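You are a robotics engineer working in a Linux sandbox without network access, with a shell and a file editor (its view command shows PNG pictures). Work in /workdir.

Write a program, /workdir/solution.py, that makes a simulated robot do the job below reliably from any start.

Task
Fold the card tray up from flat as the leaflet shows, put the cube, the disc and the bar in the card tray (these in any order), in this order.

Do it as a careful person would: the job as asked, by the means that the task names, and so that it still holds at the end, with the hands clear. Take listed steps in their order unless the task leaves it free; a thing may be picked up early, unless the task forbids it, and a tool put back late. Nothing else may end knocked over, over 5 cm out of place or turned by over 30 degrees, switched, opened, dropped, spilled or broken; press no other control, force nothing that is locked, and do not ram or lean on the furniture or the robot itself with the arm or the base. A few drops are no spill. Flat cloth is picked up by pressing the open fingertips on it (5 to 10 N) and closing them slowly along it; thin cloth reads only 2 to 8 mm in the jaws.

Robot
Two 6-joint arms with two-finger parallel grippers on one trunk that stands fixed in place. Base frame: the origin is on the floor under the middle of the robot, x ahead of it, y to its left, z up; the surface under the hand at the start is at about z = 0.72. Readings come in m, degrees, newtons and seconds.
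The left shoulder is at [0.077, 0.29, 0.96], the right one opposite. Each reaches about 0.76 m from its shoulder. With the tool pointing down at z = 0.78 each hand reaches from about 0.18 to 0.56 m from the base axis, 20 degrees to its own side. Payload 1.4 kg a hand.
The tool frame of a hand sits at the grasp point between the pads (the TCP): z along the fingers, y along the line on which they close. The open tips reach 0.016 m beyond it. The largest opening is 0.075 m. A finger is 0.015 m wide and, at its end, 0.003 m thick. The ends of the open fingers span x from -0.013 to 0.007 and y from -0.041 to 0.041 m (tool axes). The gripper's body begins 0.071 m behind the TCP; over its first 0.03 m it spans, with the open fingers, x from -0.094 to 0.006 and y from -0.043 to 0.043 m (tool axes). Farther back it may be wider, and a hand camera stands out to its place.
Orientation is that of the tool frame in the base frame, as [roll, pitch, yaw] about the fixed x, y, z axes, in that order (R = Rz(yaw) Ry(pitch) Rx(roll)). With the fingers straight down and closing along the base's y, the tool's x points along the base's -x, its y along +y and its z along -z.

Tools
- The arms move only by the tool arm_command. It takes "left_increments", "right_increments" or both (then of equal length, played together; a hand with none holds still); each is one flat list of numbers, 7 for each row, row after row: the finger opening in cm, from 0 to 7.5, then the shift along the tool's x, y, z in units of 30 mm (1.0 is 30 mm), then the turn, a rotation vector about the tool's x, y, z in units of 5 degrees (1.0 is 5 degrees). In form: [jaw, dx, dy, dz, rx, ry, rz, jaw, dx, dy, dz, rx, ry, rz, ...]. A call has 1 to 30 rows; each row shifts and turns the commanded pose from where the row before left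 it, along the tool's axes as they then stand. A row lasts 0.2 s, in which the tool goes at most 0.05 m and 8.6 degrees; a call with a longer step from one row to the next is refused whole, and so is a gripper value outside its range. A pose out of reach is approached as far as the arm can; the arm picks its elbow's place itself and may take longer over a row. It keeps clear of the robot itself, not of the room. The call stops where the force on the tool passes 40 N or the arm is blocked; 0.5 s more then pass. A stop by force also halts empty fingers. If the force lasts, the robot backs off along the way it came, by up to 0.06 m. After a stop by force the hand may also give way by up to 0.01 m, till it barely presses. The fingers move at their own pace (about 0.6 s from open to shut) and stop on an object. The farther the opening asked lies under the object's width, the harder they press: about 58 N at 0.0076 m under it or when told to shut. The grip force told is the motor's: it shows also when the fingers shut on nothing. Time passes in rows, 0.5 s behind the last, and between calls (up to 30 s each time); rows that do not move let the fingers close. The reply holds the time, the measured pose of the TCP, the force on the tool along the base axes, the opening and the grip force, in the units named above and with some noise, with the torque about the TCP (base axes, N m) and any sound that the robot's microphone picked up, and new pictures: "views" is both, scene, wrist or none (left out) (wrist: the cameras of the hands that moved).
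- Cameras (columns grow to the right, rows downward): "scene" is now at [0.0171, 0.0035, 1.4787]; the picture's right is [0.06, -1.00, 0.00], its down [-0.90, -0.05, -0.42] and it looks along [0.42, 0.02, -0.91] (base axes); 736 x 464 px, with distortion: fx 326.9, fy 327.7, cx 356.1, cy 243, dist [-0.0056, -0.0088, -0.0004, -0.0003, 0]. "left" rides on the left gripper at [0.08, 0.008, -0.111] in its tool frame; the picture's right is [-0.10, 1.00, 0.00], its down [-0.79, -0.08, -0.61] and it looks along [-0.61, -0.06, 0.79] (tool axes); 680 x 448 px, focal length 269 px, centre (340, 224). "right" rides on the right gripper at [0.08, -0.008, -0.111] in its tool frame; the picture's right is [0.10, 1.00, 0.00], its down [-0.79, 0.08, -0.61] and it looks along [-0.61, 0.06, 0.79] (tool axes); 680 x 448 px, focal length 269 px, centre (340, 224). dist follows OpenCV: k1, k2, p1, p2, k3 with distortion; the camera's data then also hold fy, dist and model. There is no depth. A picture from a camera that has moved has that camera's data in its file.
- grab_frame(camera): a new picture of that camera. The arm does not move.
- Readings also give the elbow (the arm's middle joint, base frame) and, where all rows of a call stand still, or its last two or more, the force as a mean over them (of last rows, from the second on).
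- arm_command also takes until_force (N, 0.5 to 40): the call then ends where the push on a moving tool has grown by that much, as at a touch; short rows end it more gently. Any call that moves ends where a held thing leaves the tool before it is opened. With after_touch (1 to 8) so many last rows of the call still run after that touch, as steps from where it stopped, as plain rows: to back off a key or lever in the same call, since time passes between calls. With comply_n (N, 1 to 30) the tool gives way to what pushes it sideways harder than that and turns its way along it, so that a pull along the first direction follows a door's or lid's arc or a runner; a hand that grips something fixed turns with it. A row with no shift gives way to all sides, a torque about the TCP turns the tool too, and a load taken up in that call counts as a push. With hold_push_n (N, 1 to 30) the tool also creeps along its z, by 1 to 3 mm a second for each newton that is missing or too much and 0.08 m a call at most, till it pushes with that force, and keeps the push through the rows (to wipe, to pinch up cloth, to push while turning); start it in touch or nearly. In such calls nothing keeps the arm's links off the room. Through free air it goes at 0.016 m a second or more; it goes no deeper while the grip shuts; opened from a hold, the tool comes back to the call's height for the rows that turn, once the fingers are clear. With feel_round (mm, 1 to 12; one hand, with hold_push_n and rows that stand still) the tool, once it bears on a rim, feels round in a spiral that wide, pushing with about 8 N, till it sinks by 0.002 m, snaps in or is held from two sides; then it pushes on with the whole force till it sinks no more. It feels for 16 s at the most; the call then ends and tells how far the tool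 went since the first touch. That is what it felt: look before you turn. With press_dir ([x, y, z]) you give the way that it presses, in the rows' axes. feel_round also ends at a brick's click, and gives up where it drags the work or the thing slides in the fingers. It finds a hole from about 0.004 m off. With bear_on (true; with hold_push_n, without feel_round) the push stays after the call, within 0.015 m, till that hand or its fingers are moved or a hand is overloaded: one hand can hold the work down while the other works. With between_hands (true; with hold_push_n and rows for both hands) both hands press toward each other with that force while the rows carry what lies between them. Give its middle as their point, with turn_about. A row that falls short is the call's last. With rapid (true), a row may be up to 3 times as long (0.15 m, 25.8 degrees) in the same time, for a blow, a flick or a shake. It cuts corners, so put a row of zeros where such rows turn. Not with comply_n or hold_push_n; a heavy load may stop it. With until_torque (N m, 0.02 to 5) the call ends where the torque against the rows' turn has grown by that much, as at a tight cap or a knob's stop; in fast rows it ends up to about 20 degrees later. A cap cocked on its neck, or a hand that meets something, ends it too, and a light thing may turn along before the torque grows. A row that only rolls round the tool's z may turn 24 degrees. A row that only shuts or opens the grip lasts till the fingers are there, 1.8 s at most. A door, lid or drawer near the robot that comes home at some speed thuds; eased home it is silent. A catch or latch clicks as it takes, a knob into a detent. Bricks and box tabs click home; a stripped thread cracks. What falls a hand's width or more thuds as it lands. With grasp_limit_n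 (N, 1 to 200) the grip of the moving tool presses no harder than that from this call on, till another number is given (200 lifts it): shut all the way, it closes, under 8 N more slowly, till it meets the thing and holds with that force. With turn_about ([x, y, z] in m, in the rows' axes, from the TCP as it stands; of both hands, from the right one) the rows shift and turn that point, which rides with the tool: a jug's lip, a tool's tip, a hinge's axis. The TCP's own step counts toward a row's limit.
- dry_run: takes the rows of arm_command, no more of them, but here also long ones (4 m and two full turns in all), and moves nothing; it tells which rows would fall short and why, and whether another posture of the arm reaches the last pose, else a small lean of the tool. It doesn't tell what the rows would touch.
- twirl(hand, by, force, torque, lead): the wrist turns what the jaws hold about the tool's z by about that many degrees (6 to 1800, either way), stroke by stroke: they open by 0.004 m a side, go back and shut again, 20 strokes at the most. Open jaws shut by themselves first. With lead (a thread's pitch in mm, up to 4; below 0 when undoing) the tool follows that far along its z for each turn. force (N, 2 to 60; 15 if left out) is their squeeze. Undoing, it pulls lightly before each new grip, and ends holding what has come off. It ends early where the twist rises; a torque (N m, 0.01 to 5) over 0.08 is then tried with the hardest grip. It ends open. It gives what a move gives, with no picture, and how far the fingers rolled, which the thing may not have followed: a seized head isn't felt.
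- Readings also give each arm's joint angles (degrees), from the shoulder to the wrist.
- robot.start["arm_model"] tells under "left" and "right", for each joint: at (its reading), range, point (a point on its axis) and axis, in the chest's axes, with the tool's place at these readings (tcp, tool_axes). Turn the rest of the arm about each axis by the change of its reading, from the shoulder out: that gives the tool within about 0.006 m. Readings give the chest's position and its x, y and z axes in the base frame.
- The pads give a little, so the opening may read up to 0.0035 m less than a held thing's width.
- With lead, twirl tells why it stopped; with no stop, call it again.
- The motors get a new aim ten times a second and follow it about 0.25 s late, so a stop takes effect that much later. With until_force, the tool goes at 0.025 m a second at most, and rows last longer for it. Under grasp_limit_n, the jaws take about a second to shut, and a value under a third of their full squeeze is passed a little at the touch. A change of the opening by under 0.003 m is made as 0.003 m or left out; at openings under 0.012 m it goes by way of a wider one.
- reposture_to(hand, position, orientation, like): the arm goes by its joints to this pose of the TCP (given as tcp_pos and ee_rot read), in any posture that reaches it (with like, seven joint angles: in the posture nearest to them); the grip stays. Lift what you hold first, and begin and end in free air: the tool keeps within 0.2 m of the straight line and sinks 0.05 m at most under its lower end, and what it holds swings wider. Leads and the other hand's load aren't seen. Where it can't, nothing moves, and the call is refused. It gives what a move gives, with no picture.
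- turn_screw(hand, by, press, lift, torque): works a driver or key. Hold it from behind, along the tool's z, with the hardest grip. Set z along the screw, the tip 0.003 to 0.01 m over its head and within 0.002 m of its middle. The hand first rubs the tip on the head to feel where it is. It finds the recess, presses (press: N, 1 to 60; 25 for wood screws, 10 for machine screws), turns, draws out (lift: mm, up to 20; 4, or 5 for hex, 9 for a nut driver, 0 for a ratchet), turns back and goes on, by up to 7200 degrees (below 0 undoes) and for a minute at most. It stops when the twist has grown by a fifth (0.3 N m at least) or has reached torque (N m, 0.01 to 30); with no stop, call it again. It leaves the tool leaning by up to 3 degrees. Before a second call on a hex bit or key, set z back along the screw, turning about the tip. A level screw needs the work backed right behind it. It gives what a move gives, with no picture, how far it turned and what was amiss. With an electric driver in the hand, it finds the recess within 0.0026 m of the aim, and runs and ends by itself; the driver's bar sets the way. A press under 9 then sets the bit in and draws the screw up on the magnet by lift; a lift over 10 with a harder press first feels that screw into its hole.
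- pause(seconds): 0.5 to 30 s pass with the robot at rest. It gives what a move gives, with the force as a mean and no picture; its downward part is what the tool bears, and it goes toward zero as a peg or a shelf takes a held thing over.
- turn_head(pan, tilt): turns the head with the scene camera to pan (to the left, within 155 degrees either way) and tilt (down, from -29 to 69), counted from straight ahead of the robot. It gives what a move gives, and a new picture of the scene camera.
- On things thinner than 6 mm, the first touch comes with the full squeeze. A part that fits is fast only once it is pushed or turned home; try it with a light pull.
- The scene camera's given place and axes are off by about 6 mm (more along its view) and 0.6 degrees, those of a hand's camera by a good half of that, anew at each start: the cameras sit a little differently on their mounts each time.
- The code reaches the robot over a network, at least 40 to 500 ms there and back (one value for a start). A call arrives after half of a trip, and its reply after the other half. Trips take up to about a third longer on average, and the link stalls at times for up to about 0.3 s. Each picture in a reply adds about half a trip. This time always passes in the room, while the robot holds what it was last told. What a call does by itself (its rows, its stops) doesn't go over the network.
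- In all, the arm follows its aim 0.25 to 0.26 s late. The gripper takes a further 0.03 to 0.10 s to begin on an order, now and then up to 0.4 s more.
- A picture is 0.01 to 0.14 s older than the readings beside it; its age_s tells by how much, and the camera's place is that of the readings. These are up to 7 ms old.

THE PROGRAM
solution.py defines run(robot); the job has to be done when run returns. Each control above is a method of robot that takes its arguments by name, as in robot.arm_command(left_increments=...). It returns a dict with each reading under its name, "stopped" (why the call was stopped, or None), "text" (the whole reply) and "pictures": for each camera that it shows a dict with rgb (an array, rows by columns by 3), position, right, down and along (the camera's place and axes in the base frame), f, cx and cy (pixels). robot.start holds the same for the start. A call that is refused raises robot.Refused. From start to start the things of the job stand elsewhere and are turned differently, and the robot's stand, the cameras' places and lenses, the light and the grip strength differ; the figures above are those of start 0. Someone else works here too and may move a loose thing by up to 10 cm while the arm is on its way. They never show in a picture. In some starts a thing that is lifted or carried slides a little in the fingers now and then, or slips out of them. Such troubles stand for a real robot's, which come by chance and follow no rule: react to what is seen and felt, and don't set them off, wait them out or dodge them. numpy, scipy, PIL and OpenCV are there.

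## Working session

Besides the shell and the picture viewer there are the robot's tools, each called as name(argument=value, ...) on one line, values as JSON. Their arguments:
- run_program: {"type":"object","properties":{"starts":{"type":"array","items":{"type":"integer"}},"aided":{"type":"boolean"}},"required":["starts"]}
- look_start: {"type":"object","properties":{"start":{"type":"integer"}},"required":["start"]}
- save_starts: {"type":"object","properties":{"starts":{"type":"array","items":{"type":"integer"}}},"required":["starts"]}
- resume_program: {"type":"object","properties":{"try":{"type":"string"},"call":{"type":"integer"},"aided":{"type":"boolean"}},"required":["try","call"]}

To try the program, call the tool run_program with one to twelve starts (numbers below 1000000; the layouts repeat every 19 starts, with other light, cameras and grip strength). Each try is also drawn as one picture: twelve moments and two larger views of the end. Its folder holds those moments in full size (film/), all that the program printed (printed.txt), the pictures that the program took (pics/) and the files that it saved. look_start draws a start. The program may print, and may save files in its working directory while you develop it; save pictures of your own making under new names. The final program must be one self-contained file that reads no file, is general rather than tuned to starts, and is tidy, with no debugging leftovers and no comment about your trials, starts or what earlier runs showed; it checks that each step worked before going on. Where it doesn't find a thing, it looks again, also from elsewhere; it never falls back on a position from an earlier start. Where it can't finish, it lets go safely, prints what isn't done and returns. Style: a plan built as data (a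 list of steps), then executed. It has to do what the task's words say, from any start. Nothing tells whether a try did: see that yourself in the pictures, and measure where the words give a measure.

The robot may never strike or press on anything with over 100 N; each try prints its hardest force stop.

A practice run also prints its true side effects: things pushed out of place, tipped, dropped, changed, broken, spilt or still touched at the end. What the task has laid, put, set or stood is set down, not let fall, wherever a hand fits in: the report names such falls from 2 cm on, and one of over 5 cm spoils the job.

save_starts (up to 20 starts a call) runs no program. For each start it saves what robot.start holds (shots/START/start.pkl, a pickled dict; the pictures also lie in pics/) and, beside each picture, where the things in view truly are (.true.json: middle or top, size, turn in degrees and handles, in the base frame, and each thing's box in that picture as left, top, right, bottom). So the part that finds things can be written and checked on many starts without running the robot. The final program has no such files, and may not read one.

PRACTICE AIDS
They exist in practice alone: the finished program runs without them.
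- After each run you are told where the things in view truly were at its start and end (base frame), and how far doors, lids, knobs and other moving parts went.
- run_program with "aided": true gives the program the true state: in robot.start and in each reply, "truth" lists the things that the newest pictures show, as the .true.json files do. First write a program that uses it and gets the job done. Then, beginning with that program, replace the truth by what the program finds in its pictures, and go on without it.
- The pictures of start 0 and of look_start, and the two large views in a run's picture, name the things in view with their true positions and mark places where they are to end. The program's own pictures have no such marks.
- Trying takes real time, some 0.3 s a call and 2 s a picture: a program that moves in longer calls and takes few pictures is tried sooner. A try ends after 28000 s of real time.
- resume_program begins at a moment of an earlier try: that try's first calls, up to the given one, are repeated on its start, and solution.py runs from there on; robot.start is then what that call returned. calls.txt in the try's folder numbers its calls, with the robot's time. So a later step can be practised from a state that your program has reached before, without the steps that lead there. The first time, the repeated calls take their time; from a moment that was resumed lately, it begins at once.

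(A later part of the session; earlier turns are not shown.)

```bash
cd /workdir/dev; cat f1_base.py f2_things.py
```

```text
"""Folds a card tray up from its flat blank and puts a cube, a disc and a bar in it.

World places are in metres in the robot's base frame. Places on the tray are in millimetres in the tray's frame:
x runs along the tray toward the end that is being closed, y across it, z up from the table. Angles are degrees.
"""
import re
from collections import Counter, defaultdict
from contextlib import contextmanager, suppress
from copy import copy
from dataclasses import dataclass, replace
from functools import partial
from itertools import accumulate, chain, cycle, product

import cv2
import numpy as np
from scipy.ndimage import map_coordinates
from scipy.optimize import least_squares
from scipy.spatial import ConvexHull
from scipy.spatial.transform import Rotation

HANDS = ('left', 'right')
TABLE = 0.72
UP = np.array([0.0, 0.0, 1.0])


class Trouble(Exception):
    """An action did not go as planned."""


# ---------------------------------------------------------------------------------------------------- geometry

def sin(degrees):
    return np.sin(np.radians(degrees))


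def cos(degrees):
    return np.cos(np.radians(degrees))


def turn(axis, degrees):
    """The turn about x, y or z (0, 1, 2), for one angle or an array of them."""
    c, s = cos(degrees), sin(degrees)
    R = np.zeros(np.shape(degrees) + (3, 3))
    i, j = (axis + 1) % 3, (axis + 2) % 3
    R[..., axis, axis], R[..., i, i], R[..., j, j], R[..., j, i], R[..., i, j] = 1, c, c, s, -s
    return R


rx, ry, rz = (partial(turn, axis) for axis in range(3))


def rot(vector):
    return cv2.Rodrigues(np.radians(vector))[0]


def rotvec(R):
    return Rotation.from_matrix(R).as_rotvec(degrees=True)


def apply(R, v):
    return (R @ np.asarray(v, float)[..., None])[..., 0]


def norm(v):
    return np.linalg.norm(v, axis=-1)


def unit(v):
    return v / (norm(v)[..., None] + 1e-12)


def atan2(y, x):
    return np.degrees(np.arctan2(y, x))


def wrap(degrees, period=360):
    return (degrees + period / 2) % period - period / 2


def tool(heading, tilt=0, roll=0):
    """Tool axes from the hand's heading, the fingers' lean toward it, and their lean to its left."""
    return rz(heading) @ ry(-np.asarray(tilt)) @ rx(roll) @ np.diag([-1.0, 1.0, -1.0])


def grid(*axes):
    return np.stack(np.meshgrid(*axes, indexing='ij'), -1).reshape(-1, len(axes))


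def cuboid(*half):
    return grid(*[(-h, h) for h in half])


class Frame:
    """A place (x, y) and a yaw on the table, or an array of them; its own coordinates are millimetres."""

    def __init__(self, pose):
        self.pose = np.array(pose, float)
        self.origin, self.yaw = self.pose * (1, 1, 0) + UP * TABLE, self.pose[..., 2]
        self.R = rz(self.yaw)

    def world(self, points):
        offsets = np.asarray(points) @ self.R.swapaxes(-1, -2) / 1000
        return offsets + (self.origin if self.pose.ndim == 1 else self.origin[:, None])

    def local(self, points):
        return (points - self.origin) @ self.R * 1000


WORLD = Frame((0, 0, 0))


@dataclass
class Box:
    centre: np.ndarray
    axes: np.ndarray
    half: np.ndarray

    def distance(self, points):
        beyond = np.abs((points - self.centre) @ self.axes) - self.half
        return norm(np.maximum(beyond, 0)) + np.minimum(beyond.max(-1), 0)

    def divides(self, a, b):
        """Whether two points lie on different sides of this flat box."""
        return np.prod((np.array([a, b]) - self.centre) @ self.axes[:, 2]) < 0


TOP = Box(UP * (TABLE - 0.1), np.eye(3), np.array([1.5, 1.5, 0.1]))
SHELF = Box(np.array([0.0, 0.0, 0.825]), np.eye(3), np.array([0.158, 0.5, 0.033]))      # the robot's own
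SHOULDERS = [Box(np.array([0.06, y, 0.94]), np.eye(3), np.array([0.095, 0.07, 0.09])) for y in (0.3, -0.3)]


# ---------------------------------------------------------------------------------------------------- the things

CARD = 3.0                                          # the card's thickness
SIDE, WALL = 61.5, 53.4                             # a long wall's crease and its width
EAR = 94.9                                          # an ear's crease
END_CREASES = {'outer': 98.3, 'top': 151.3, 'inner': 158.15}
SIGNS = (1, -1)


def blank_panels():
    """The blank's convex panels, each with its outline and the creases that carry it."""
    def strip(x0, y0, x1, y1):
        return [(x0, -y0), (x1, -y1), (x1, y1), (x0, y0)]

    panels = [(strip(-98.3, SIDE, 98.3, SIDE), [])]
    for side in SIGNS:
        panels.append((np.array([(-EAR, SIDE), (EAR, SIDE), (EAR, 114.9), (-EAR, 114.9)]) * (1, side), [('wall', side)]))
    for end in SIGNS:
        creases = [(name, end) for name in END_CREASES]
        strips = strip(98.3, 63, 151.3, 63), strip(151.3, 59.5, 158.15, 59), strip(158.15, 59, 209.7, 56)
        panels += [(np.array(outline) * (end, 1), creases[:k + 1]) for k, outline in enumerate(strips)]
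        for side in SIGNS:
            ear = np.array([(EAR, 65), (152.8, 66), (152.8, 96.9), (127.8, 110.7), (EAR, 112.9)])
            tab = np.array(strip(209.7, 11, 212.5, 11)) + (0, 32.5)
            panels += [(ear * (end, side), [('wall', side), ('ear', end, side)]), (tab * (end, side), creases)]
    return [(np.array([(x, y, z) for z in (0, CARD) for x, y in outline]), creases) for outline, creases in panels]


class Thing:
    """A thing on the table, as convex solids that its frame places."""
    size, droop = None, 0                           # droop: how many mm its far side hangs down when it is carried

    def __init__(self, pose, angles=None):
        self.frame, self.angles = Frame(pose), dict(angles or {})

    def changed(self, shift=0, angles=None):
        thing = copy(self)
        thing.frame, thing.angles = Frame(self.frame.pose + shift), {**self.angles, **(angles or {})}
        return thing

    def corners(self):
        return cuboid(*self.size / 2) + UP * self.size[2] / 2

    def solids(self):
        return [np.arange(len(self.corners()))]

    def points(self):
        return self.frame.world(self.corners())

    def face(self):
        """The points of what shows the thing's own colour."""
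        return self.points()

    def boxes(self):
        return [Box(self.frame.world(UP * self.size[2] / 2), self.frame.R, self.size / 2000)]

    def cloud(self):
        """Points spread over the thing, in its own frame."""
        return np.concatenate([self.corners() * (share, 1, 1) for share in (1, 0.35)])


class Part(Thing):
    """A metal part. Its sides mirror what lies around, so only its top, within the bevel, has a colour of its own."""

    def face(self):
        return self.frame.world(self.corners() * (1 - 2 * self.bevel / self.size) * (1, 1, 0) + UP * self.size[2])


class Cube(Part):
    name, size, bevel, period, black = 'cube', np.array([33.0, 33.0, 33.0]), 1.3, 90, True


class Bar(Part):
    name, size, bevel, period, black = 'bar', np.array([70.0, 18.0, 18.0]), 0.5, 180, False


class Disc(Part):
    name, size, bevel, period, black = 'disc', np.array([45.0, 45.0, 20.0]), 1.3, 15, False

    def corners(self):
        around, z = grid(np.arange(0, 360, 15), (0, self.size[2])).T
        return np.stack([cos(around) * self.size[0] / 2, sin(around) * self.size[0] / 2, z], -1)


class Table(Thing):
    """The convex hull of places (x, y) on the table top."""

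    def __init__(self, places):
        super().__init__((0, 0, 0))
        self.hull = ConvexHull(places)
        low, high = self.hull.min_bound, self.hull.max_bound
        self.middle, self.span = (low + high) / 2, (high - low).max() / 2

    def corners(self):
        return self.hull.points[self.hull.vertices] @ np.eye(2, 3) * 1000

    def inside(self, points):
        """How many mm from the edge the points lie."""
        return -1000 * (points[..., :2] @ self.hull.equations[:, :2].T + self.hull.equations[:, 2]).max(-1)


class Leaflet(Thing):
    """The sign with the instructions: a sheet that leans back, toward +y, on a strut."""

    def corners(self):
        return np.array([(-210, 0, 0), (210, 0, 0), (210, 0, 297), (-210, 0, 297)]) @ rx(-27).T

    def boxes(self):
        sheet = Box(self.frame.world(rx(-27) @ (0, 30, 148)), self.frame.R @ rx(-27), np.array([0.21, 0.03, 0.15]))
        return [sheet, Box(self.frame.world((0, 150, 120)), self.frame.R, np.array([0.21, 0.05, 0.12]))]


class Tray(Thing):
    """The card, with an angle for each crease, and marks for walls seen square, ears swung in and ends locked."""
    droop, marks, PANELS = 25, frozenset(), blank_panels()
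    FLAT = np.concatenate([corners for corners, _ in PANELS])
    SOLIDS = np.split(np.arange(len(FLAT)), np.cumsum([len(corners) for corners, _ in PANELS])[:-1])
    # Each crease with the coordinate that it crosses, that coordinate's sign and its place; outermost first.
    CREASES = {**{(name, end): (0, end, END_CREASES[name]) for name in ('inner', 'top', 'outer') for end in SIGNS},
               **{('ear', end, side): (0, end, EAR) for end in SIGNS for side in SIGNS},
               **{('wall', side): (1, side, SIDE) for side in SIGNS}}

    def __init__(self, pose, angles=None):
        super().__init__(pose, angles or dict.fromkeys(self.CREASES, 0.0))

    def marked(self, *marks):
        tray = self.changed()
        tray.marks = self.marks | set(marks)
        tray.angles.update(dict.fromkeys(tray.fixed(), 89.5))
        return tray

    def fixed(self):
        """The creases that are known to be square: ears that were swung in, and those that the locked ends hold."""
        ends = [end for end in SIGNS if ('locked', end) in self.marks]
        return [c for c in self.CREASES if c in self.marks or ends and (c[0] == 'wall' or c[1] in ends)]

    def corners(self):
        corners = self.FLAT.copy()
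        for crease, (i, sign, place) in self.CREASES.items():
            k = CARRIED[crease]
            bent = (sign * corners[k, i] - place + 1j * (corners[k, 2] - CARD / 2)) * np.exp(1j * np.radians(self.angles[crease]))
            corners[k, i], corners[k, 2] = sign * (bent.real + place), bent.imag + CARD / 2
        return corners

    def solids(self):
        return self.SOLIDS

    def boxes(self):
        points, boxes = self.points(), []
        for solid in self.SOLIDS:
            P = points[solid]
            up, along = unit(P[len(P) // 2] - P[0]), unit(P[-1] - P[len(P) // 2])
            axes = np.stack([along, np.cross(up, along), up], -1)
            low, high = (P @ axes).min(0), (P @ axes).max(0)
            boxes.append(Box(axes @ (low + high) / 2, axes, (high - low) / 2))
        return boxes

    def cloud(self):
        corners, points = self.corners(), []
        for solid in self.SOLIDS:
            a, b, *_, c, d = corners[solid[:len(solid) // 2]]
            u, v = grid(*[np.linspace(0, 1, 2 + int(norm(e - a) / 30)) for e in (b, d)]).T[..., None]
            points.append((a + u * (b - a)) * (1 - v) + (d + u * (c - d)) * v)
        return np.concatenate(points)


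CARRIED = {crease: np.concatenate([solid for solid, (_, creases) in zip(Tray.SOLIDS, Tray.PANELS) if crease in creases])
           for crease in Tray.CREASES}
PARTS = (Bar, Disc, Cube)
```

```bash
cd /workdir/dev; cat f3_see.py
```

```text
# ---------------------------------------------------------------------------------------------------- seeing

class View:
    """A picture with its camera. In its hue, grey is 0, the table is near -1 and the card near +1.

    The camera's colour cast is judged from the hues of all its pictures so far, which are counted in tally.
    """

    def __init__(self, picture, tally):
        self.pos = np.array(picture['position'], float)
        self.R = Rotation.from_matrix(np.array([picture[k] for k in ('right', 'down', 'along')]).T).as_matrix()
        self.f = np.array([picture['f'], picture.get('fy', picture['f'])])
        self.c = np.array([picture['cx'], picture['cy']]) - 0.5
        self.dist, self.zoom = picture.get('dist'), self.f[0] * 0.005 / (self.pos[2] - TABLE)     # pixels for 5 mm
        smooth = cv2.GaussianBlur(picture['rgb'].astype(np.float32), (0, 0), 0.7)
        self.light = smooth.mean(2)
        hue = (smooth[..., 0] - smooth[..., 2]) / (smooth[..., 0] + smooth[..., 2] + 8)
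        tally += np.convolve(np.histogram(hue[self.light > 40], len(tally), (-0.505, 0.505))[0], [1, 2, 3, 2, 1], 'same')
        cast = max(range(-10, 16), key=lambda k: tally[29 + k] * (tally[72 + k] + 100)) / 100
        self.hue = (hue - cast) / 0.215
        self.open = np.ones(hue.shape, np.float32)

    def project(self, points, pos=None, R=None):
        d = (points - (self.pos if pos is None else pos)) @ (self.R if R is None else R)
        z = np.maximum(d[..., 2], 0.02)
        x, y = d[..., 0] / z, d[..., 1] / z
        if self.dist is not None:
            k1, k2, p1, p2, k3 = self.dist
            r = np.minimum(x * x + y * y, 3.0)
            g = 1 + r * (k1 + r * (k2 + r * k3))
            x, y = x * g + 2 * p1 * x * y + p2 * (r + 2 * x * x), y * g + p1 * (r + 2 * y * y) + 2 * p2 * x * y
        return np.stack([x, y], -1) * self.f + self.c

    @staticmethod
    def at(image, uv):
        return map_coordinates(image, [uv[..., 1], uv[..., 0]], order=1)

    def from_above(self, image, xs, ys, height=0.0):
        points = grid(xs, ys, [TABLE + height])
        return self.at(image, self.project(points)).reshape(len(xs), len(ys))

    def hide(self, centres, radii):
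        """Leaves out what these balls cover."""
        depths = (centres - self.pos) @ self.R[:, 2]
        for uv, radius, depth in zip(self.project(centres), radii, depths):
            if depth > radius + 0.03:
                cv2.circle(self.open, tuple(int(k) for k in uv), int(1.1 * self.f[0] * radius / depth), 0, -1)

    def hide_shelf(self):
        """Leaves out what lies behind the robot's own shelf."""
        rays = np.insert((np.dstack(np.indices(self.hue.shape)[::-1]) - self.c) / self.f, 2, 1, -1) @ self.R.T
        for z in SHELF.centre[2] + SHELF.half[2] * np.array(SIGNS):
            x = self.pos[0] + (z - self.pos[2]) * rays[..., 0] / np.minimum(rays[..., 2], -1e-3)
            self.open[(rays[..., 2] < 0) & (x < SHELF.half[0])] = 0

    def outline(self, thing, points=None):
        """The thing's silhouette, and for each of its solids the corners that bound it."""
        uv = self.project(thing.points() if points is None else points).astype(np.float32)
        mask, hulls = np.zeros(self.hue.shape, np.uint8), []
        for solid in thing.solids():
            hulls.append(solid[cv2.convexHull(uv[solid], returnPoints=False)[:, 0]])
            cv2.fillConvexPoly(mask, (uv[hulls[-1]] * 16).astype(np.int32), 1, shift=4)
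        return mask, hulls

    def card(self):
        return np.clip((self.hue - 0.2) / 0.7, -1, 1) * self.open

    def paper(self):
        white = self.light > 1.35 * np.median(self.light[self.hue < -0.6])
        return np.where(self.hue > 0.5, 0.2, np.where(white & (self.hue > -0.5), 1, -0.7)).astype(np.float32) * self.open

    def grey(self):
        return np.clip((0.55 - np.abs(self.hue)) / 0.3, -1, 1).astype(np.float32)

    def part(self, kind):
        """Evidence of a part. The cube is mostly black and the others light grey, but what they mirror may change that."""
        small = cv2.resize(self.light, None, fx=1 / self.zoom, fy=1 / self.zoom, interpolation=cv2.INTER_AREA).astype(np.uint8)
        shade = self.light / (cv2.resize(cv2.medianBlur(small, 31), self.light.shape[::-1]) + 1.0)
        grey, black = self.grey(), np.minimum(0.72 + 0.3 * np.minimum(self.hue, 0) - shade, 0.6 - self.hue) / 0.15
        usual = np.maximum(black, np.minimum(grey, (1 - shade) / 0.15)) if kind.black else np.minimum(grey, -black)
        return np.clip(np.maximum(usual, np.minimum(grey, 0.6)), -1, 1).astype(np.float32) * self.open

    def without(self, boxes):
        """A mask of what these boxes leave free."""
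        mask = np.ones(self.hue.shape, np.uint8)
        for box in boxes:
            uv = self.project(box.centre + cuboid(*box.half + 0.003) @ box.axes.T)
            cv2.fillConvexPoly(mask, cv2.convexHull(uv.astype(np.int32)), 0)
        return mask


def table_top(view):
    """The part of the table top that the view shows, as a convex hull."""
    xs, ys = np.arange(0.1, 1.0, 0.005), np.arange(-0.7, 0.5, 0.005)
    hue = view.from_above(view.hue * view.open, xs, ys)
    coloured = cv2.morphologyEx((np.abs(hue) > 0.55).astype(np.uint8), cv2.MORPH_CLOSE, np.ones((3, 3)))
    labels = cv2.connectedComponents(cv2.morphologyEx(coloured, cv2.MORPH_OPEN, np.ones((5, 5))))[1]
    blue = (hue < -0.55) & (labels > 0)
    if blue.sum() < 1000:
        raise Trouble('the table is not in view')
    return Table(grid(xs, ys)[(blue & (labels == np.bincount(labels[blue]).argmax())).ravel()])


def covered(evidence, thing, points=None):
    """How much evidence the thing's silhouette covers, over pairs of a view and an image of evidence."""
    points, total = thing.points() if points is None else points, 0.0
    for view, image in evidence:
        mask = view.outline(thing, points)[0]
        total += cv2.mean(image, mask)[0] * cv2.countNonZero(mask)
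    return total


def fitness(view, image):
    """Scores things by the evidence that they cover. Only their faces count against them."""
    fitting, against = [(view, np.maximum(image, 0) / 2)], [(view, np.minimum(image, 0) + np.maximum(image, 0) / 2)]
    return lambda thing: covered(fitting, thing) + covered(against, thing, thing.face())


def climb(score, thing, sizes=(16, 8, 4, 2, 1)):
    """Shifts and turns a thing in ever smaller steps while its score grows."""
    best, lever = score(thing), norm(thing.corners()[:, :2]).max()
    for size in sizes:
        for _ in range(12):
            before = best
            for step, sign in product((*thing.frame.R.T[:2] / 1000, UP * 70 / lever), SIGNS):
                trial = thing.changed(sign * size * step)
                best, thing = max((best, thing), (score(trial), trial), key=lambda pair: pair[0])
            if best == before:
                break
    return thing


def sample(evidence, tray, spreads):
    """Draws trays around a guess, and again around the best of them, until they agree on what covers most evidence."""
    rng, size = np.random.default_rng(0), 3 + len(spreads)
    best = rng.normal(size=(100, size)) * 0.6
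    best[0] = 0
    for _ in range(12):
        drawn = np.vstack([best[:5], rng.multivariate_normal(best.mean(0), 1.3 * np.cov(best.T) + 1e-3 * np.eye(size), 120)])
        best = drawn[np.argsort([30 * x @ x - covered(evidence, varied(tray, spreads, x)) for x in drawn])[:25]]
    return varied(tray, spreads, best[0])


def varied(tray, spreads, x):
    """The tray shifted, turned and bent by multiples of what is to be expected."""
    angles = {crease: tray.angles[crease] + k * spread for k, (crease, spread) in zip(x[3:], spreads.items())}
    return tray.changed(x[:3] * (0.015, 0.015, 5), angles)


def search(view, image, thing, span, yaws):
    """Slides the thing's silhouette, seen from above, over the evidence.

    Gives the thing at its best place and its score there: 1 if it covers evidence alone and has none around it.
    """
    extent, (x0, y0, _) = thing.corners(), thing.frame.pose
    cell, half, height = norm(extent).max() / 40000 + 0.001, 52, extent[:, 2].mean() / 1000
    steps, near = (np.arange(-n, n + 1) * cell for n in (half + round(span / cell), half))
    around = view.grey() if isinstance(thing, Part) else image
    inner, outer = (view.from_above(evidence, x0 + steps, y0 + steps, height) for evidence in (image, around))
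    found = []
    for yaw in yaws:
        turned = thing.changed(UP * yaw)
        shape, face = (view.from_above(view.outline(turned, points)[0].astype(np.float32), x0 + near, y0 + near, height)
                       for points in (turned.points(), turned.face()))
        rim = cv2.dilate(shape, np.ones((7, 7))) - shape
        scores = (0.55 * cv2.matchTemplate(inner, face / (face.sum() + 1), cv2.TM_CCORR)
                  - 0.45 * cv2.matchTemplate(outer, rim / (rim.sum() + 1), cv2.TM_CCORR))
        _, score, _, (j, i) = cv2.minMaxLoc(scores)
        found.append((turned.changed((steps[i + half], steps[j + half], 0)), score))
    return max(found, key=lambda pair: pair[1])


def locate(view, image, thing, span, yaws):
    """Searches, searches again from the place found, which changes the perspective, and climbs."""
    thing, score = search(view, image, search(view, image, thing, span, yaws)[0], 0.03, (-4, 0, 4))
    return climb(fitness(view, image), thing, sizes=(8, 4, 2, 1)), score


def along_outline(view, thing, points, spacing):
    """Places along the outline of each solid, as weights of the thing's points, and the outline's normals there."""
    corners, weights, normals, one = view.project(points), [], [], np.eye(len(points))
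    for hull in view.outline(thing, points)[1]:
        for a, b in zip(hull, np.roll(hull, -1)):
            count = int(norm(points[b] - points[a]) / spacing)
            share = ((np.arange(count) + 1) / (count + 1))[:, None]
            weights.append(one[a] * (1 - share) + one[b] * share)
            normals.append(np.tile(unit(corners[b] - corners[a])[::-1] * (1, -1), (count, 1)))
    return np.concatenate(weights), np.concatenate(normals)


def gauge(view, part):
    """Fits a part to its edges in a near view. Gives it, and how many mm lower than expected its size shows it to lie."""
    images, sunk = (1.5 * np.log(view.light + 10), 0.5 * view.hue), 0
    ray = part.face().mean(0) - view.pos
    for step, depths in ((1.5, np.arange(-12, 19, 3)), (0.5, np.arange(-3, 3.1, 0.75))):
        outlines = [(points, *along_outline(view, part, points, 0.005)) for points in (part.points(), part.face())]
        edge = part.frame.local(np.concatenate([weights @ points for points, weights, _ in outlines]))
        across = np.concatenate([normals for _, _, normals in outlines]) * (step + 1)
        turns = [0] if isinstance(part, Disc) else np.arange(-4, 5, 2) * step
        trials = grid(*[np.arange(-6, 7) * step / 1000] * 2, turns, depths)
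        shifts, sinks = trials[:, :3] - trials[:, 3:] * ray * (1, 1, 0) / ray[2] / 1000, sunk + trials[:, 3]
        uv = view.project(Frame(part.frame.pose + shifts).world(edge - UP * sinks[:, None, None]))
        contrast = np.hypot(*[view.at(image, uv + across) - view.at(image, uv - across) for image in images])
        best = np.argmax(np.log(np.tanh(contrast / 0.6).mean(1) + 1e-6) - (sinks * ray[2] / 6) ** 2)
        part, sunk = part.changed(shifts[best]), sinks[best]
    return part, sunk


def trace(view, tray, reach):
    """Finds the card's edge in a picture near its expected silhouette.

    Gives the weights of the tray's corners for each point of the edge, where each point was seen, the edge's normal
    there, and the number of points that should have been seen.
    """
    points = tray.points()
    weights, normals = along_outline(view, tray, points, 0.007)
    uv, mask = view.project(weights @ points), view.outline(tray)[0].astype(np.float32)
    free = np.all([(view.at(mask, uv + k * normals) < 0.1) & (view.at(view.open, uv + k * normals) > 0.9) for k in (2, 4, 6)], 0)
    weights, normals, uv = weights[free], normals[free], uv[free]
    s = np.arange(-reach - 3, reach + 3.1, 0.5)
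    hue = view.at(view.hue, uv[:, None] + s[None, :, None] * normals[:, None])
    inner, outer, step, s = hue[:, :-12], hue[:, 12:], hue[:, 4:-8] - hue[:, 8:-4], s[6:-6]
    score = step * ((inner > 0.6) & (outer < 0.3)) * (1 - 0.5 * (s / (reach + 1)) ** 2)
    i, k = np.arange(len(uv)), score.argmax(1)
    near = np.clip(k[:, None] + np.arange(-3, 4), 0, len(s) - 1)
    slope = np.maximum(step[i[:, None], near], 1e-3) ** 2
    shift = (slope * s[near]).sum(1) / slope.sum(1)
    found = score[i, k] > 0.35
    return weights[found], (uv + shift[:, None] * normals)[found], normals[found], len(uv)


def refine(views, tray, spreads, reaches=(8, 5, 3, 3)):
    """Fits the tray's place and creases to its edges; gives it with the share of its edge that was seen in place."""
    posed, x = partial(varied, tray, spreads), np.zeros(3 + len(spreads))

    def misses(x):
        points = posed(x).points()
        return np.concatenate([((view.project(weights @ points) - seen) * normals).sum(1)
                               for view, (weights, seen, normals, _) in zip(views, traces)] + [2 * x])

    for reach in reaches:
        traces = [trace(view, posed(x), reach) for view in views]
        x = least_squares(misses, x, loss='soft_l1', f_scale=max(0.6, reach / 5), max_nfev=8).x
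    return posed(x), (np.abs(misses(x)[:-len(x)]) < 2).sum() / max(40, sum(t[3] for t in traces))


def fit_tray(views, tray, outcomes, span, yaws):
    """The tray that fits the views best, near its last place and with any of the outcomes; the last view shows it whole."""
    angles, evidence = tray.angles, [(view, view.card()) for view in views]
    spreads = {c: 2 for c in angles if abs(angles[c]) > 5} | {c: 4 for c in angles if c[0] == 'ear' and angles['wall', c[2]] > 57}
    spreads |= {c: 12 for c in angles if c[0] == 'wall' and angles[c] > 57} | dict.fromkeys(outcomes[0], 20)
    spreads = {c: spread for c, spread in spreads.items() if c not in tray.fixed()}
    loose, score = {crease: spread for crease, spread in spreads.items() if spread > 5}, partial(covered, evidence)
    found = [climb(score, search(*evidence[-1], tray.changed(0, outcome), span, yaws)[0], sizes=(4, 2)) for outcome in outcomes]
    return refine(views, sample(evidence, max(found, key=score), loose), spreads)


def fingertip(light, guess):
    """Where the dark point of a finger lies in a picture, within some pixels of a guess."""
    zoom, half = 4, 26
    u0, v0 = np.round(guess).astype(int) - half
    patch = cv2.resize(light[v0:v0 + 2 * half, u0:u0 + 2 * half], None, fx=zoom, fy=zoom, interpolation=cv2.INTER_CUBIC)
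    dark, bright = np.percentile(patch, 4), np.percentile(patch, 60)
    for _ in range(2):
        labels, boxes = cv2.connectedComponentsWithStats((patch < (dark + bright) / 2).astype(np.uint8))[1:3]
        rising = [k for k in range(1, len(boxes)) if boxes[k, 1] + boxes[k, 3] == len(patch) and boxes[k, 1] > 0]
        if not rising or bright < 1.25 * dark:
            return None
        finger = labels == max(rising, key=lambda k: boxes[k, 4])
        top = finger.any(1).argmax()
        rows, point = finger[top + 4 * zoom:top + 10 * zoom], slice(top + 20 * zoom)
        if not len(rows) or not 3 * zoom < rows.sum(1).mean() < 16 * zoom:
            return None
        grown, shrunk = (f(finger.astype(np.uint8), np.ones((5 * zoom, 5 * zoom))) > 0 for f in (cv2.dilate, cv2.erode))
        dark = np.median(patch[point][shrunk[point]]) if shrunk[point].any() else dark
        bright = np.median(patch[~grown])
    u = np.nonzero(finger[top + 2 * zoom:top + 6 * zoom])[1].mean()
    return np.array([u0 + (u + 0.5) / zoom - 0.5, v0 + top / zoom - 0.5])
```

```bash
cd /workdir/dev; cat f4_arm.py f5_move.py
```

```text
# ---------------------------------------------------------------------------------------------------- the arms

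OPEN = 75.0
TIP = np.array([0.005, 0.0, 0.016])                 # between the points of the fingers, in tool axes
# Balls (x, y, z, radius) that cover the left hand, in tool axes: the finger on its +y side, shut, and its body.
FINGER = np.array([(0.001, 0.003, 0.011, 0.004), (-0.005, 0.006, -0.004, 0.009), (-0.015, 0.008, -0.025, 0.016),
                   (-0.027, 0.008, -0.046, 0.022)])
BODY = np.array([(0.087, 0.008, -0.122, 0.019), (0.045, 0, -0.125, 0.014), (-0.044, 0, -0.09, 0.04),
                 (-0.044, 0, -0.13, 0.04), (-0.044, 0, -0.18, 0.04),
                 *[(x, y, -0.066, 0.012) for x in (-0.005, -0.045, -0.085) for y in (-0.053, 0.053)]])
WRIST = np.array([(0, 0, -0.071, 0.05), (-0.067, 0, 0, 0.038)])
RADII = np.concatenate([FINGER[:, 3], FINGER[:, 3], BODY[:, 3], WRIST[:, 3], [0.045] * 3])
FINGERS = 2 * len(FINGER)
SWING = {'left': (-90, 4), 'right': (-45, 90)}      # the arms stay in front of the robot
PARKED = {'left': np.array([-10.0, -22, 122, 68, 90, 0]), 'right': np.array([-25.0, -22, 122, 68, 90, 0])}


class Chain:
    """The six joints of an arm, sized from the model that the robot gives. Takes one pose or arrays of them."""
    USED = [0, 1, 3, 4, 5, 6]

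    def __init__(self, start, hand):
        model, chest = start['arm_model'][hand], UP * round(start['chest position'][2], 3)
        sense = np.array([np.sign(model['axis'][0][2]), 1, 1, 1, 1, 1])
        q = np.array(model['at'])[self.USED] * sense
        self.range = np.sort(np.array(model['range'])[self.USED] * sense[:, None])
        self.range[0] = SWING[hand]
        points = np.array(model['point'])[self.USED] + chest
        self.foot = np.array([*points[0, :2], points[1, 2]])
        shoulder, elbow, wrist, centre = (points[1:5] - self.foot) @ rz(q[0])
        self.out, self.upper, self.fore = shoulder[0], norm(elbow - shoulder), norm(wrist - elbow)
        self.bend = atan2(*(wrist - elbow)[::2]) - q[1] - q[2]
        self.drop, self.hand = (centre - wrist) @ ry(q[1:4].sum())[:, 2], np.zeros(3)
        self.hand = np.array(model['tool_axes']) @ (model['tcp'] + chest - self.forward(q)[0])

    def forward(self, q):
        """The TCP, the tool's axes, the places of shoulder, elbow, wrist and wrist centre, and the wrist's axes."""
        q = np.moveaxis(q, -1, 0)
        swing = rz(q[0])
        places = [self.foot + self.out * swing[..., 0]]
        for length, angle in ((self.upper, q[1]), (self.fore, q[1] + q[2] + self.bend), (self.drop, q[1:4].sum(0))):
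            link = swing @ ry(angle)
            places.append(places[-1] + length * link[..., 2])
        R = link @ rx(q[4] - 90) @ rz(q[5])
        return places[-1] + R @ self.hand, R, np.stack(places, -2), link

    def inverse(self, p, R):
        """The joint angles for a pose, and a measure of the reach that is left (below 0: out of reach)."""
        centre = p - R @ self.hand - self.foot
        swing = atan2(centre[..., 1], centre[..., 0])
        M = rz(-swing) @ R
        pitch = atan2(M[..., 0, 2], M[..., 2, 2]) % 360
        r = norm(centre[..., :2]) - self.out - self.drop * sin(pitch)
        z = centre[..., 2] - self.drop * cos(pitch)
        stretch = (r * r + z * z - self.upper ** 2 - self.fore ** 2) / (2 * self.upper * self.fore)
        elbow = np.degrees(np.arccos(np.clip(stretch, -1, 1)))
        lift = atan2(r, z) - atan2(self.fore * sin(elbow), self.upper + self.fore * cos(elbow))
        q = np.stack([swing, lift, elbow - self.bend, pitch - lift - elbow + self.bend,
                      np.degrees(np.arccos(np.clip(M[..., 1, 2], -1, 1))), atan2(M[..., 1, 0], M[..., 1, 1])], -1)
        return q, (1 - stretch) * 120

    def sag_torques(self, q):
        """What the arm's weight puts on its second to fifth joint."""
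        _, R, places, link = self.forward(q)
        centres = np.concatenate([(places[..., 1:, :] + places[..., :-1, :]) / 2,
                                  places[..., 3:, :] + 0.11 * R[..., None, :, 2]], -2)
        borne = np.triu(np.ones((4, 4))) * (15, 10, 8, 7)
        levers = borne @ centres - borne.sum(1)[:, None] * places
        axes = link.swapaxes(-1, -2)[..., [1, 1, 1, 0], :]
        return axes[..., 1] * levers[..., 0] - axes[..., 0] * levers[..., 1]


class Arm:
    """Turns an arm's readings into true poses, and true poses into aims.

    Its errors are the joints' offsets, the shift and tilt of its foot, the sag of four joints, and the shift and turn of
    its camera.
    """
    USUAL = np.concatenate([np.zeros(11), [0.04, 0.08, 0.5, 0.5], np.zeros(6)])
    SPREAD = np.array([1.5] * 3 + [2.5] * 3 + [0.005] * 3 + [0.8] * 2 + [0.04, 0.08, 0.4, 0.5] + [0.004] * 3 + [0.35] * 3)

    def __init__(self, start, hand):
        self.hand, self.chain, self.errors, self.neighbour = hand, Chain(start, hand), self.USUAL, None
        self.body = BODY[:, :3] * (1, 1 if hand == 'left' else -1, 1)
        self.read(start)
        self.halt()
        self.jaw, self.tally = min(self.width, OPEN), np.zeros(101)
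        self.lens = self.view(start['pictures'][hand]).mount

    def read(self, reply):
        R = Rotation.from_euler('xyz', reply[f'{self.hand}_ee_rot'], degrees=True).as_matrix()
        self.q = self.chain.inverse(np.array(reply[f'{self.hand}_tcp_pos']), R)[0]
        self.push, self.grip = reply[f'{self.hand}_ft_force'][2], reply[f'{self.hand}_grip_force']
        self.width = reply[f'{self.hand}_gripper_width'] * 1000

    def halt(self):
        """Notes that the robot holds the arm where it is. What it is told otherwise is the aim, plus slack and lead."""
        self.aim = self.told = self.q
        self.slack = self.lead = np.zeros(6)

    def joint_errors(self, errors, torques):
        return errors[:6] + (errors[11:15] * torques) @ np.eye(6)[1:5]

    def true(self, q, errors=None, torques=None):
        """What the chain gives, where it truly is at these joint readings."""
        errors = self.errors if errors is None else errors
        bent = self.joint_errors(errors, self.chain.sag_torques(q) if torques is None else torques)
        p, R, places, link = self.chain.forward(q + bent)
        tilt, foot = rot([*errors[9:11], 0]), self.chain.foot
        return (p - foot) @ tilt.T + foot + errors[6:9], tilt @ R, (places - foot) @ tilt.T + foot + errors[6:9], tilt @ link

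    def solve(self, p, R):
        """The joint aims for true poses of the TCP, and the degrees that they have to spare."""
        tilt, foot = rot([*self.errors[9:11], 0]), self.chain.foot
        q, spare = self.chain.inverse((p - foot - self.errors[6:9]) @ tilt + foot, tilt.T @ R)
        q = q - self.joint_errors(self.errors, self.chain.sag_torques(q))
        return q, np.minimum(spare, self.spare(q))

    def spare(self, q):
        return np.minimum(q - self.chain.range[:, 0], self.chain.range[:, 1] - q).min(-1)

    def tip(self, q):
        p, R = self.true(q)[:2]
        return p + R @ TIP, R

    def balls(self, q, jaw):
        """The centres of the balls that cover hand and forearm."""
        p, R, places, link = self.true(q)
        finger = FINGER[:, :3] + np.multiply.outer(jaw, [(0, 0.0005, 0)])
        hand = [p[..., None, :] + part @ R.swapaxes(-1, -2) for part in (finger, finger * (1, -1, 1), self.body)]
        wrist = places[..., 3:, :] + WRIST[:, :3] @ link.swapaxes(-1, -2)
        forearm = np.array([(3, 0), (2, 1), (1, 2)]) / 3 @ places[..., 1:3, :]
        return np.concatenate([*hand, wrist, forearm], -2)

    def parking_box(self):
        """The room that the robot keeps free around this hand when it is parked."""
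        balls, radii = self.balls(PARKED[self.hand], OPEN)[:-3], RADII[:-3, None] + 0.015
        low, high = (balls - radii).min(0), (balls + radii).max(0)
        return Box((low + high) / 2, np.eye(3), (high - low) / 2)

    def room(self, q, jaw, boxes, others=None):
        """How many mm the arm keeps from the robot, from boxes and from the other arm's balls; 0 if it meets the table."""
        balls = self.balls(q, jaw)
        gaps = [(balls[..., FINGERS:, 2] - RADII[FINGERS:]).min(-1) > TABLE - 0.001]
        gaps += [(box.distance(balls) - RADII).min(-1) - 0.01 for box in (SHELF, *SHOULDERS)]
        gaps += [(box.distance(balls) - RADII).min(-1) for box in boxes]
        if others is not None:
            gaps.append((norm(balls[..., None, :] - others[..., None, :, :]) - RADII - RADII[:, None]).min((-1, -2)) - 0.012)
        return np.min(gaps, 0) * 1000

    def view(self, picture):
        """A view of the hand's camera, from where that camera truly is."""
        view, (p, R) = View(picture, self.tally), self.chain.forward(self.q)[:2]
        view.q, view.torques, view.width = self.q, self.chain.sag_torques(self.q), self.width
        view.mount = R.T @ (view.pos - p), R.T @ view.R
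        view.pos, view.R = self.camera(view, self.errors)
        return view

    @staticmethod
    def mount(view, errors):
        return view.mount[0] + errors[15:18], rot(errors[18:21]) @ view.mount[1]

    def camera(self, view, errors):
        p, R = self.true(view.q, errors, view.torques)[:2]
        pos, axes = self.mount(view, errors)
        return p + R @ pos, R @ axes

    def fingertips(self, view, errors):
        """Where the hand's camera should see the points of the fingers."""
        points = np.array([TIP + (0, side * (view.width / 2000 + 0.0025), 0) for side in SIGNS])
        return view.project(points, *self.mount(view, errors))


class Head:
    """The scene camera. Its errors are a shift and a turn."""
    USUAL, SPREAD = np.zeros(6), np.array([0.005, 0.005, 0.008, 0.5, 0.5, 0.5])

    def __init__(self):
        self.errors, self.tally = self.USUAL, np.zeros(101)

    def view(self, picture):
        view = View(picture, self.tally)
        view.mount = view.pos, view.R
        view.pos, view.R = self.camera(view, self.errors)
        return view

    @staticmethod
    def camera(view, errors):
        return view.mount[0] + errors[:3], rot(errors[3:]) @ view.mount[1]


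def calibrate(edges, tips, tray):
    """Fits the errors of arms and head, and the blank's place, to what the cameras saw.

    Takes edges (carrier, view, trace) and fingertips (arm, view, pixels). Gives the blank, and how many pixels the edges
    of each view still miss it by.
    """
    carriers = list(dict.fromkeys(carrier for carrier, _, _ in edges))
    ends = np.cumsum([3] + [len(carrier.USUAL) for carrier in carriers])

    def unpack(x):
        shift, *parts = np.split(x, ends[:-1])
        return {c: c.USUAL + c.SPREAD * part for c, part in zip(carriers, parts)}, tray.changed(shift * (0.02, 0.02, 2))

    def edge_misses(errors, moved):
        points = moved.points()
        return [((view.project(weights @ points, *carrier.camera(view, errors[carrier])) - seen) * normals).sum(1)
                for carrier, view, (weights, seen, normals, _) in edges]

    def misses(x):
        errors, moved = unpack(x)
        fingers = [5 * (arm.fingertips(view, errors[arm]) - seen).ravel() for arm, view, seen in tips if arm in errors]
        outlines = [5 * m / (1 + m * m / 4) ** 0.25 / len(m) ** 0.5 for m in edge_misses(errors, moved)]
        return np.concatenate(outlines + fingers + [x])

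    errors, moved = unpack(least_squares(misses, np.zeros(ends[-1]), method='lm', max_nfev=14 * ends[-1], ftol=1e-4).x)
    for carrier in carriers:
        carrier.errors = errors[carrier]
    return moved, np.array([np.median(np.abs(m)) for m in edge_misses(errors, moved)])


# ---------------------------------------------------------------------------------------------------- moving

FIRM = 200                                          # the grip without a limit
FRICTION = np.array([0.07, 0.22, 0.12, 0.42, 0.4, 0.5])     # the degrees by which the joints trail what they are told
STIFFNESS = 2.5                                     # N for each mm that a hand is aimed below what it bears on


@dataclass
class Stop:
    """A waypoint in a thing's frame."""
    place: tuple                # of the point between the fingertips
    R: np.ndarray               # the tool's axes
    gap: float                  # the opening, in mm
    finger: int = 0             # with 1 or -1, place is that of the fingertip on this side
    pace: float = 22            # mm for each row on the way here; a degree counts as 3 mm
    rest: int = 0               # rows that stand still here
    grip: float = 0             # the fingers shut with this force; gap is then only what is expected
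    squeeze: float = 0          # or they close in steps until they press with this force, and then stay as they are
    press: float = 0            # the hand bears down with this force
    wait: float = 0             # seconds to stay here
    settle: bool = False        # the hand is brought exactly here, in free air
    centre: bool = False        # the stops that follow shift to where the shut fingers have found the card
    until_click: bool = False   # left out once the tabs have clicked

    def tcp(self):
        return self.place - self.R @ (TIP * 1000 + (0, self.finger * (self.gap / 2 + 1), 0))

    def moved(self, shift, R):
        return replace(self, place=R @ self.place + shift, R=R @ self.R)


def placed(stops, frame):
    """The TCP's places and axes in the world at these stops; for an array of frames, a row of them for each."""
    return frame.world([stop.tcp() for stop in stops]), frame.R[..., None, :, :] @ np.array([stop.R for stop in stops])


class Hands:
    """Moves the arms, one at a time, and takes pictures."""

    def __init__(self, robot):
        self.robot, self.heard, self.mover = robot, [], None
        self.arms = [Arm(robot.start, hand) for hand in HANDS]
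        self.cameras = {'scene': Head(), **dict(zip(HANDS, self.arms))}
        for arm in self.arms:
            self.other(arm).neighbour = arm.parking_box()

    def other(self, arm):
        return self.arms[arm is self.arms[0]]

    def call(self, control, **arguments):
        try:
            reply = getattr(self.robot, control)(**arguments)
        except self.robot.Refused as refusal:
            raise Trouble(str(refusal))
        if 'left_tcp_pos' in reply:
            for arm in self.arms:
                arm.read(reply)
        self.heard += ['click'] * reply['text'].count('click')
        return reply

    def view(self, camera):
        """A new picture, without what the arms hide."""
        view = self.cameras[camera].view(self.call('grab_frame', camera=camera)['pictures'][camera])
        view.hide_shelf()
        for arm in self.arms:
            view.hide(arm.balls(arm.q, arm.width), RADII + 0.003)
        return view

    def halt(self, arm, reply):
        """Makes the robot hold an arm where a reply has read it, unless it does so already."""
        arm.halt()
        if 'now the measured one' not in reply['text']:
            with suppress(self.robot.Refused):
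                self.robot.reposture_to(hand=arm.hand, position=reply[f'{arm.hand}_tcp_pos'],
                                        orientation=reply[f'{arm.hand}_ee_rot'], like=reply[f'{arm.hand}_joint angles'])

    def play(self, arm, rows, limit=FIRM, free=True, **options):
        """Plays rows of six joint aims and an opening, making up for friction if the joints are free to follow.

        Fingers that are not told to grip may lose touch on the way.
        """
        self.mover = arm
        while len(rows):
            chunk, rows = rows[:30], rows[30:]
            slacks = list(accumulate(np.diff(chunk[:, :6], axis=0, prepend=[arm.aim]), initial=arm.slack,
                                     func=lambda slack, step: np.clip(slack + step * free, -FRICTION, FRICTION)))[1:]
            told = chunk[:, :6] + slacks + arm.lead
            p, R = arm.chain.forward(np.vstack([arm.told, told]))[:2]
            back = R[:-1].swapaxes(1, 2)
            steps = np.column_stack([chunk[:, 6] / 10, apply(back, np.diff(p, axis=0)) / 0.03, rotvec(back @ R[1:]) / 5])
            options[f'{arm.hand}_increments'] = steps.round(6).ravel().tolist()
            reply, other = self.call('arm_command', grasp_limit_n=limit, **options), self.other(arm)
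            arm.aim, arm.jaw, arm.told, arm.slack, bearing = chunk[-1, :6], chunk[-1, 6], told[-1], slacks[-1], other.aim
            for halted in self.arms if reply['stopped'] else [arm] if 'out of reach' in reply['text'] else []:
                self.halt(halted, reply)
            slipped = re.search(r'row (\d+).*left the tool', reply['stopped'] or '')
            if slipped and arm.jaw:
                self.play(other, np.array([[*bearing, other.jaw]]))
                self.mover, rows = arm, np.vstack([chunk[int(slipped[1]) - 1:], rows])
            elif arm.aim is arm.q:
                raise Trouble(f'the {arm.hand} arm was held up: {reply["stopped"] or "out of reach"}')

    def line(self, arm, start, p, R, stop):
        """The rows from an earlier row straight to a pose of the TCP."""
        (p0, R0), jaw = arm.true(np.array(start[:6]))[:2], start[6] or stop.gap
        turning = rotvec(R @ R0.T)
        count = int(1 + max(max(1000 * norm(p - p0), 3 * norm(turning)) / stop.pace, norm(turning) / 6.5))
        share = np.minimum(np.arange(1, count + stop.rest + 1) / count, 1)[:, None]
        q, spare = arm.solve(p0 + share * (p - p0), Rotation.from_rotvec(share * turning, degrees=True).as_matrix() @ R0)
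        if spare.min() < -3:
            raise Trouble(f'the {arm.hand} hand cannot reach')
        return np.hstack([q, (jaw + share * (stop.gap - jaw) * (not stop.squeeze)) * (not stop.grip)])

    def settle(self, arm):
        """Leads the joints by what they fall short of their aims."""
        for _ in range(3):
            if norm(arm.tip(arm.q)[0] - arm.tip(arm.aim)[0]) > 0.0015:
                arm.lead = np.clip(arm.lead + 0.8 * (arm.aim - arm.q), -2.5, 2.5)
                self.play(arm, np.tile([*arm.aim, arm.jaw], (3, 1)))

    def bear(self, arm, p, R, stop, sink):
        """Aims deeper or less deep below a pose until the hand presses as it should; gives that depth."""
        stiffness = STIFFNESS
        for _ in range(6):
            missing = stop.press - arm.push
            if abs(missing) > 3:
                sink += np.clip(missing / stiffness, -5, 5) / 1000
                rows = self.line(arm, [*arm.aim, arm.jaw], p - UP * sink, R, replace(stop, rest=0))
                self.play(arm, rows, stop.grip or FIRM, free=False)
                stiffness *= 1.6 if missing * (stop.press - arm.push) < 0 else 1
        return sink

    def follow(self, arm, frame, stops):
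        """Goes from stop to stop in straight lines, in as few calls as what is to be felt and done there allows."""
        rows, sink, shift = [], 0.0, 0.0
        for before, stop, following, p, R in zip(stops[:1] + stops, stops, stops[1:] + [None], *placed(stops, frame)):
            if stop.until_click and len(self.heard) > 1:
                continue
            p = p + shift
            rows.append(self.line(arm, rows[-1][-1] if rows else [*arm.aim, arm.jaw], p - UP * sink * (stop.press > 0), R, stop))
            if following and stop.grip <= min(before.grip, following.grip) and not (stop.press or stop.wait or stop.settle):
                continue
            self.play(arm, np.concatenate(rows), stop.grip or FIRM)
            rows = []
            for _ in range(3):
                if stop.grip > before.grip and arm.grip < 2:        # the fingers are still on their way
                    self.play(arm, np.tile([*arm.aim, 0], (3, 1)), stop.grip)
            if stop.grip and stop.gap and not stop.gap * 0.3 < arm.width < stop.gap + 8:
                raise Trouble(f'the {arm.hand} hand does not hold what it should')
            if stop.settle:
                self.settle(arm)
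            if stop.press:
                sink = self.bear(arm, p, R, stop, sink)
            while stop.squeeze > before.squeeze and arm.jaw > stop.gap + (2 if arm.grip > stop.squeeze else -4):
                self.play(arm, np.array([[*arm.aim, arm.jaw - 3.2]]))
            if stop.wait:
                self.call('pause', seconds=stop.wait)
            if stop.centre:
                shift = shift + R[:, 1] * (R[:, 1] @ (arm.tip(arm.q)[0] - arm.tip(arm.aim)[0]))

    def travel(self, arm, goal, jaw, boxes):
        """Goes by the joints to an aim, by way of another where something is in the way."""
        other = self.other(arm)
        room = partial(arm.room, jaw=max(jaw, arm.width), boxes=boxes + [TOP], others=other.balls(other.q, other.width))
        share = np.linspace(0, 1, 16)[:, None]
        wanted = np.minimum(20, np.concatenate([room(arm.aim) - 2 + 40 * share, room(goal) - 2 + 40 * share[::-1]])[:, 0])
        detours = np.random.default_rng(0).normal(size=(400, 6)) * np.linspace(0, 1, 400)[:, None] * (30, 30, 30, 30, 15, 40)
        for via in (arm.aim + goal) / 2 + detours:
            way = np.concatenate([arm.aim + share * (via - arm.aim), via + share * (goal - via)])
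            if arm.spare(via) > min(3, arm.spare(arm.aim)) and np.all(room(way) >= wanted):
                break
        else:
            raise Trouble(f'the {arm.hand} arm finds no free way')
        p, R = arm.chain.forward(way)[:2]
        lengths = np.maximum(norm(np.diff(p, axis=0)) / 0.035, norm(rotvec(R[:-1].swapaxes(1, 2) @ R[1:])) / 6.5)
        lengths = np.maximum(lengths, np.abs(np.diff(way, axis=0)).max(1) / 6)
        marks = np.cumsum(np.r_[0, lengths + 1e-9])
        steps = np.r_[np.linspace(0, marks[-1], int(marks[-1]) + 2)[1:], marks[-1], marks[-1]]
        self.play(arm, np.column_stack([*[np.interp(steps, marks, joint) for joint in way.T], np.full(len(steps), jaw)]))
        if norm(arm.true(arm.q)[0] - arm.true(goal)[0]) > 0.025:
            raise Trouble(f'the {arm.hand} arm did not get there')

    def withdraw(self, arm):
        """Sets down what a hand may hold, opens it a little and draws it back out of the work."""
        here, R = arm.tip(arm.q)
        if arm.jaw == 0 and arm.width > 1.5:
            with suppress(Trouble):
                below = here * (1, 1, 0) + UP * TABLE - R @ TIP
                self.play(arm, self.line(arm, [*arm.aim, 0], below, R, Stop(here, R, 0, pace=4, grip=FIRM)), until_force=8)
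            here, R = arm.tip(arm.q)
        loose = Stop(WORLD.local(here), R, np.clip(arm.width + 14, 30, OPEN), rest=4)
        self.follow(arm, WORLD, [loose])
        for way in (-R[:, 2], UP, unit(UP - R[:, 2] + unit(arm.chain.foot - here))) if loose.place[2] < 120 else ():
            with suppress(Trouble):
                clear = replace(loose, place=loose.place + way * (130 - loose.place[2]), pace=12, rest=0)
                return self.follow(arm, WORLD, [clear])
```

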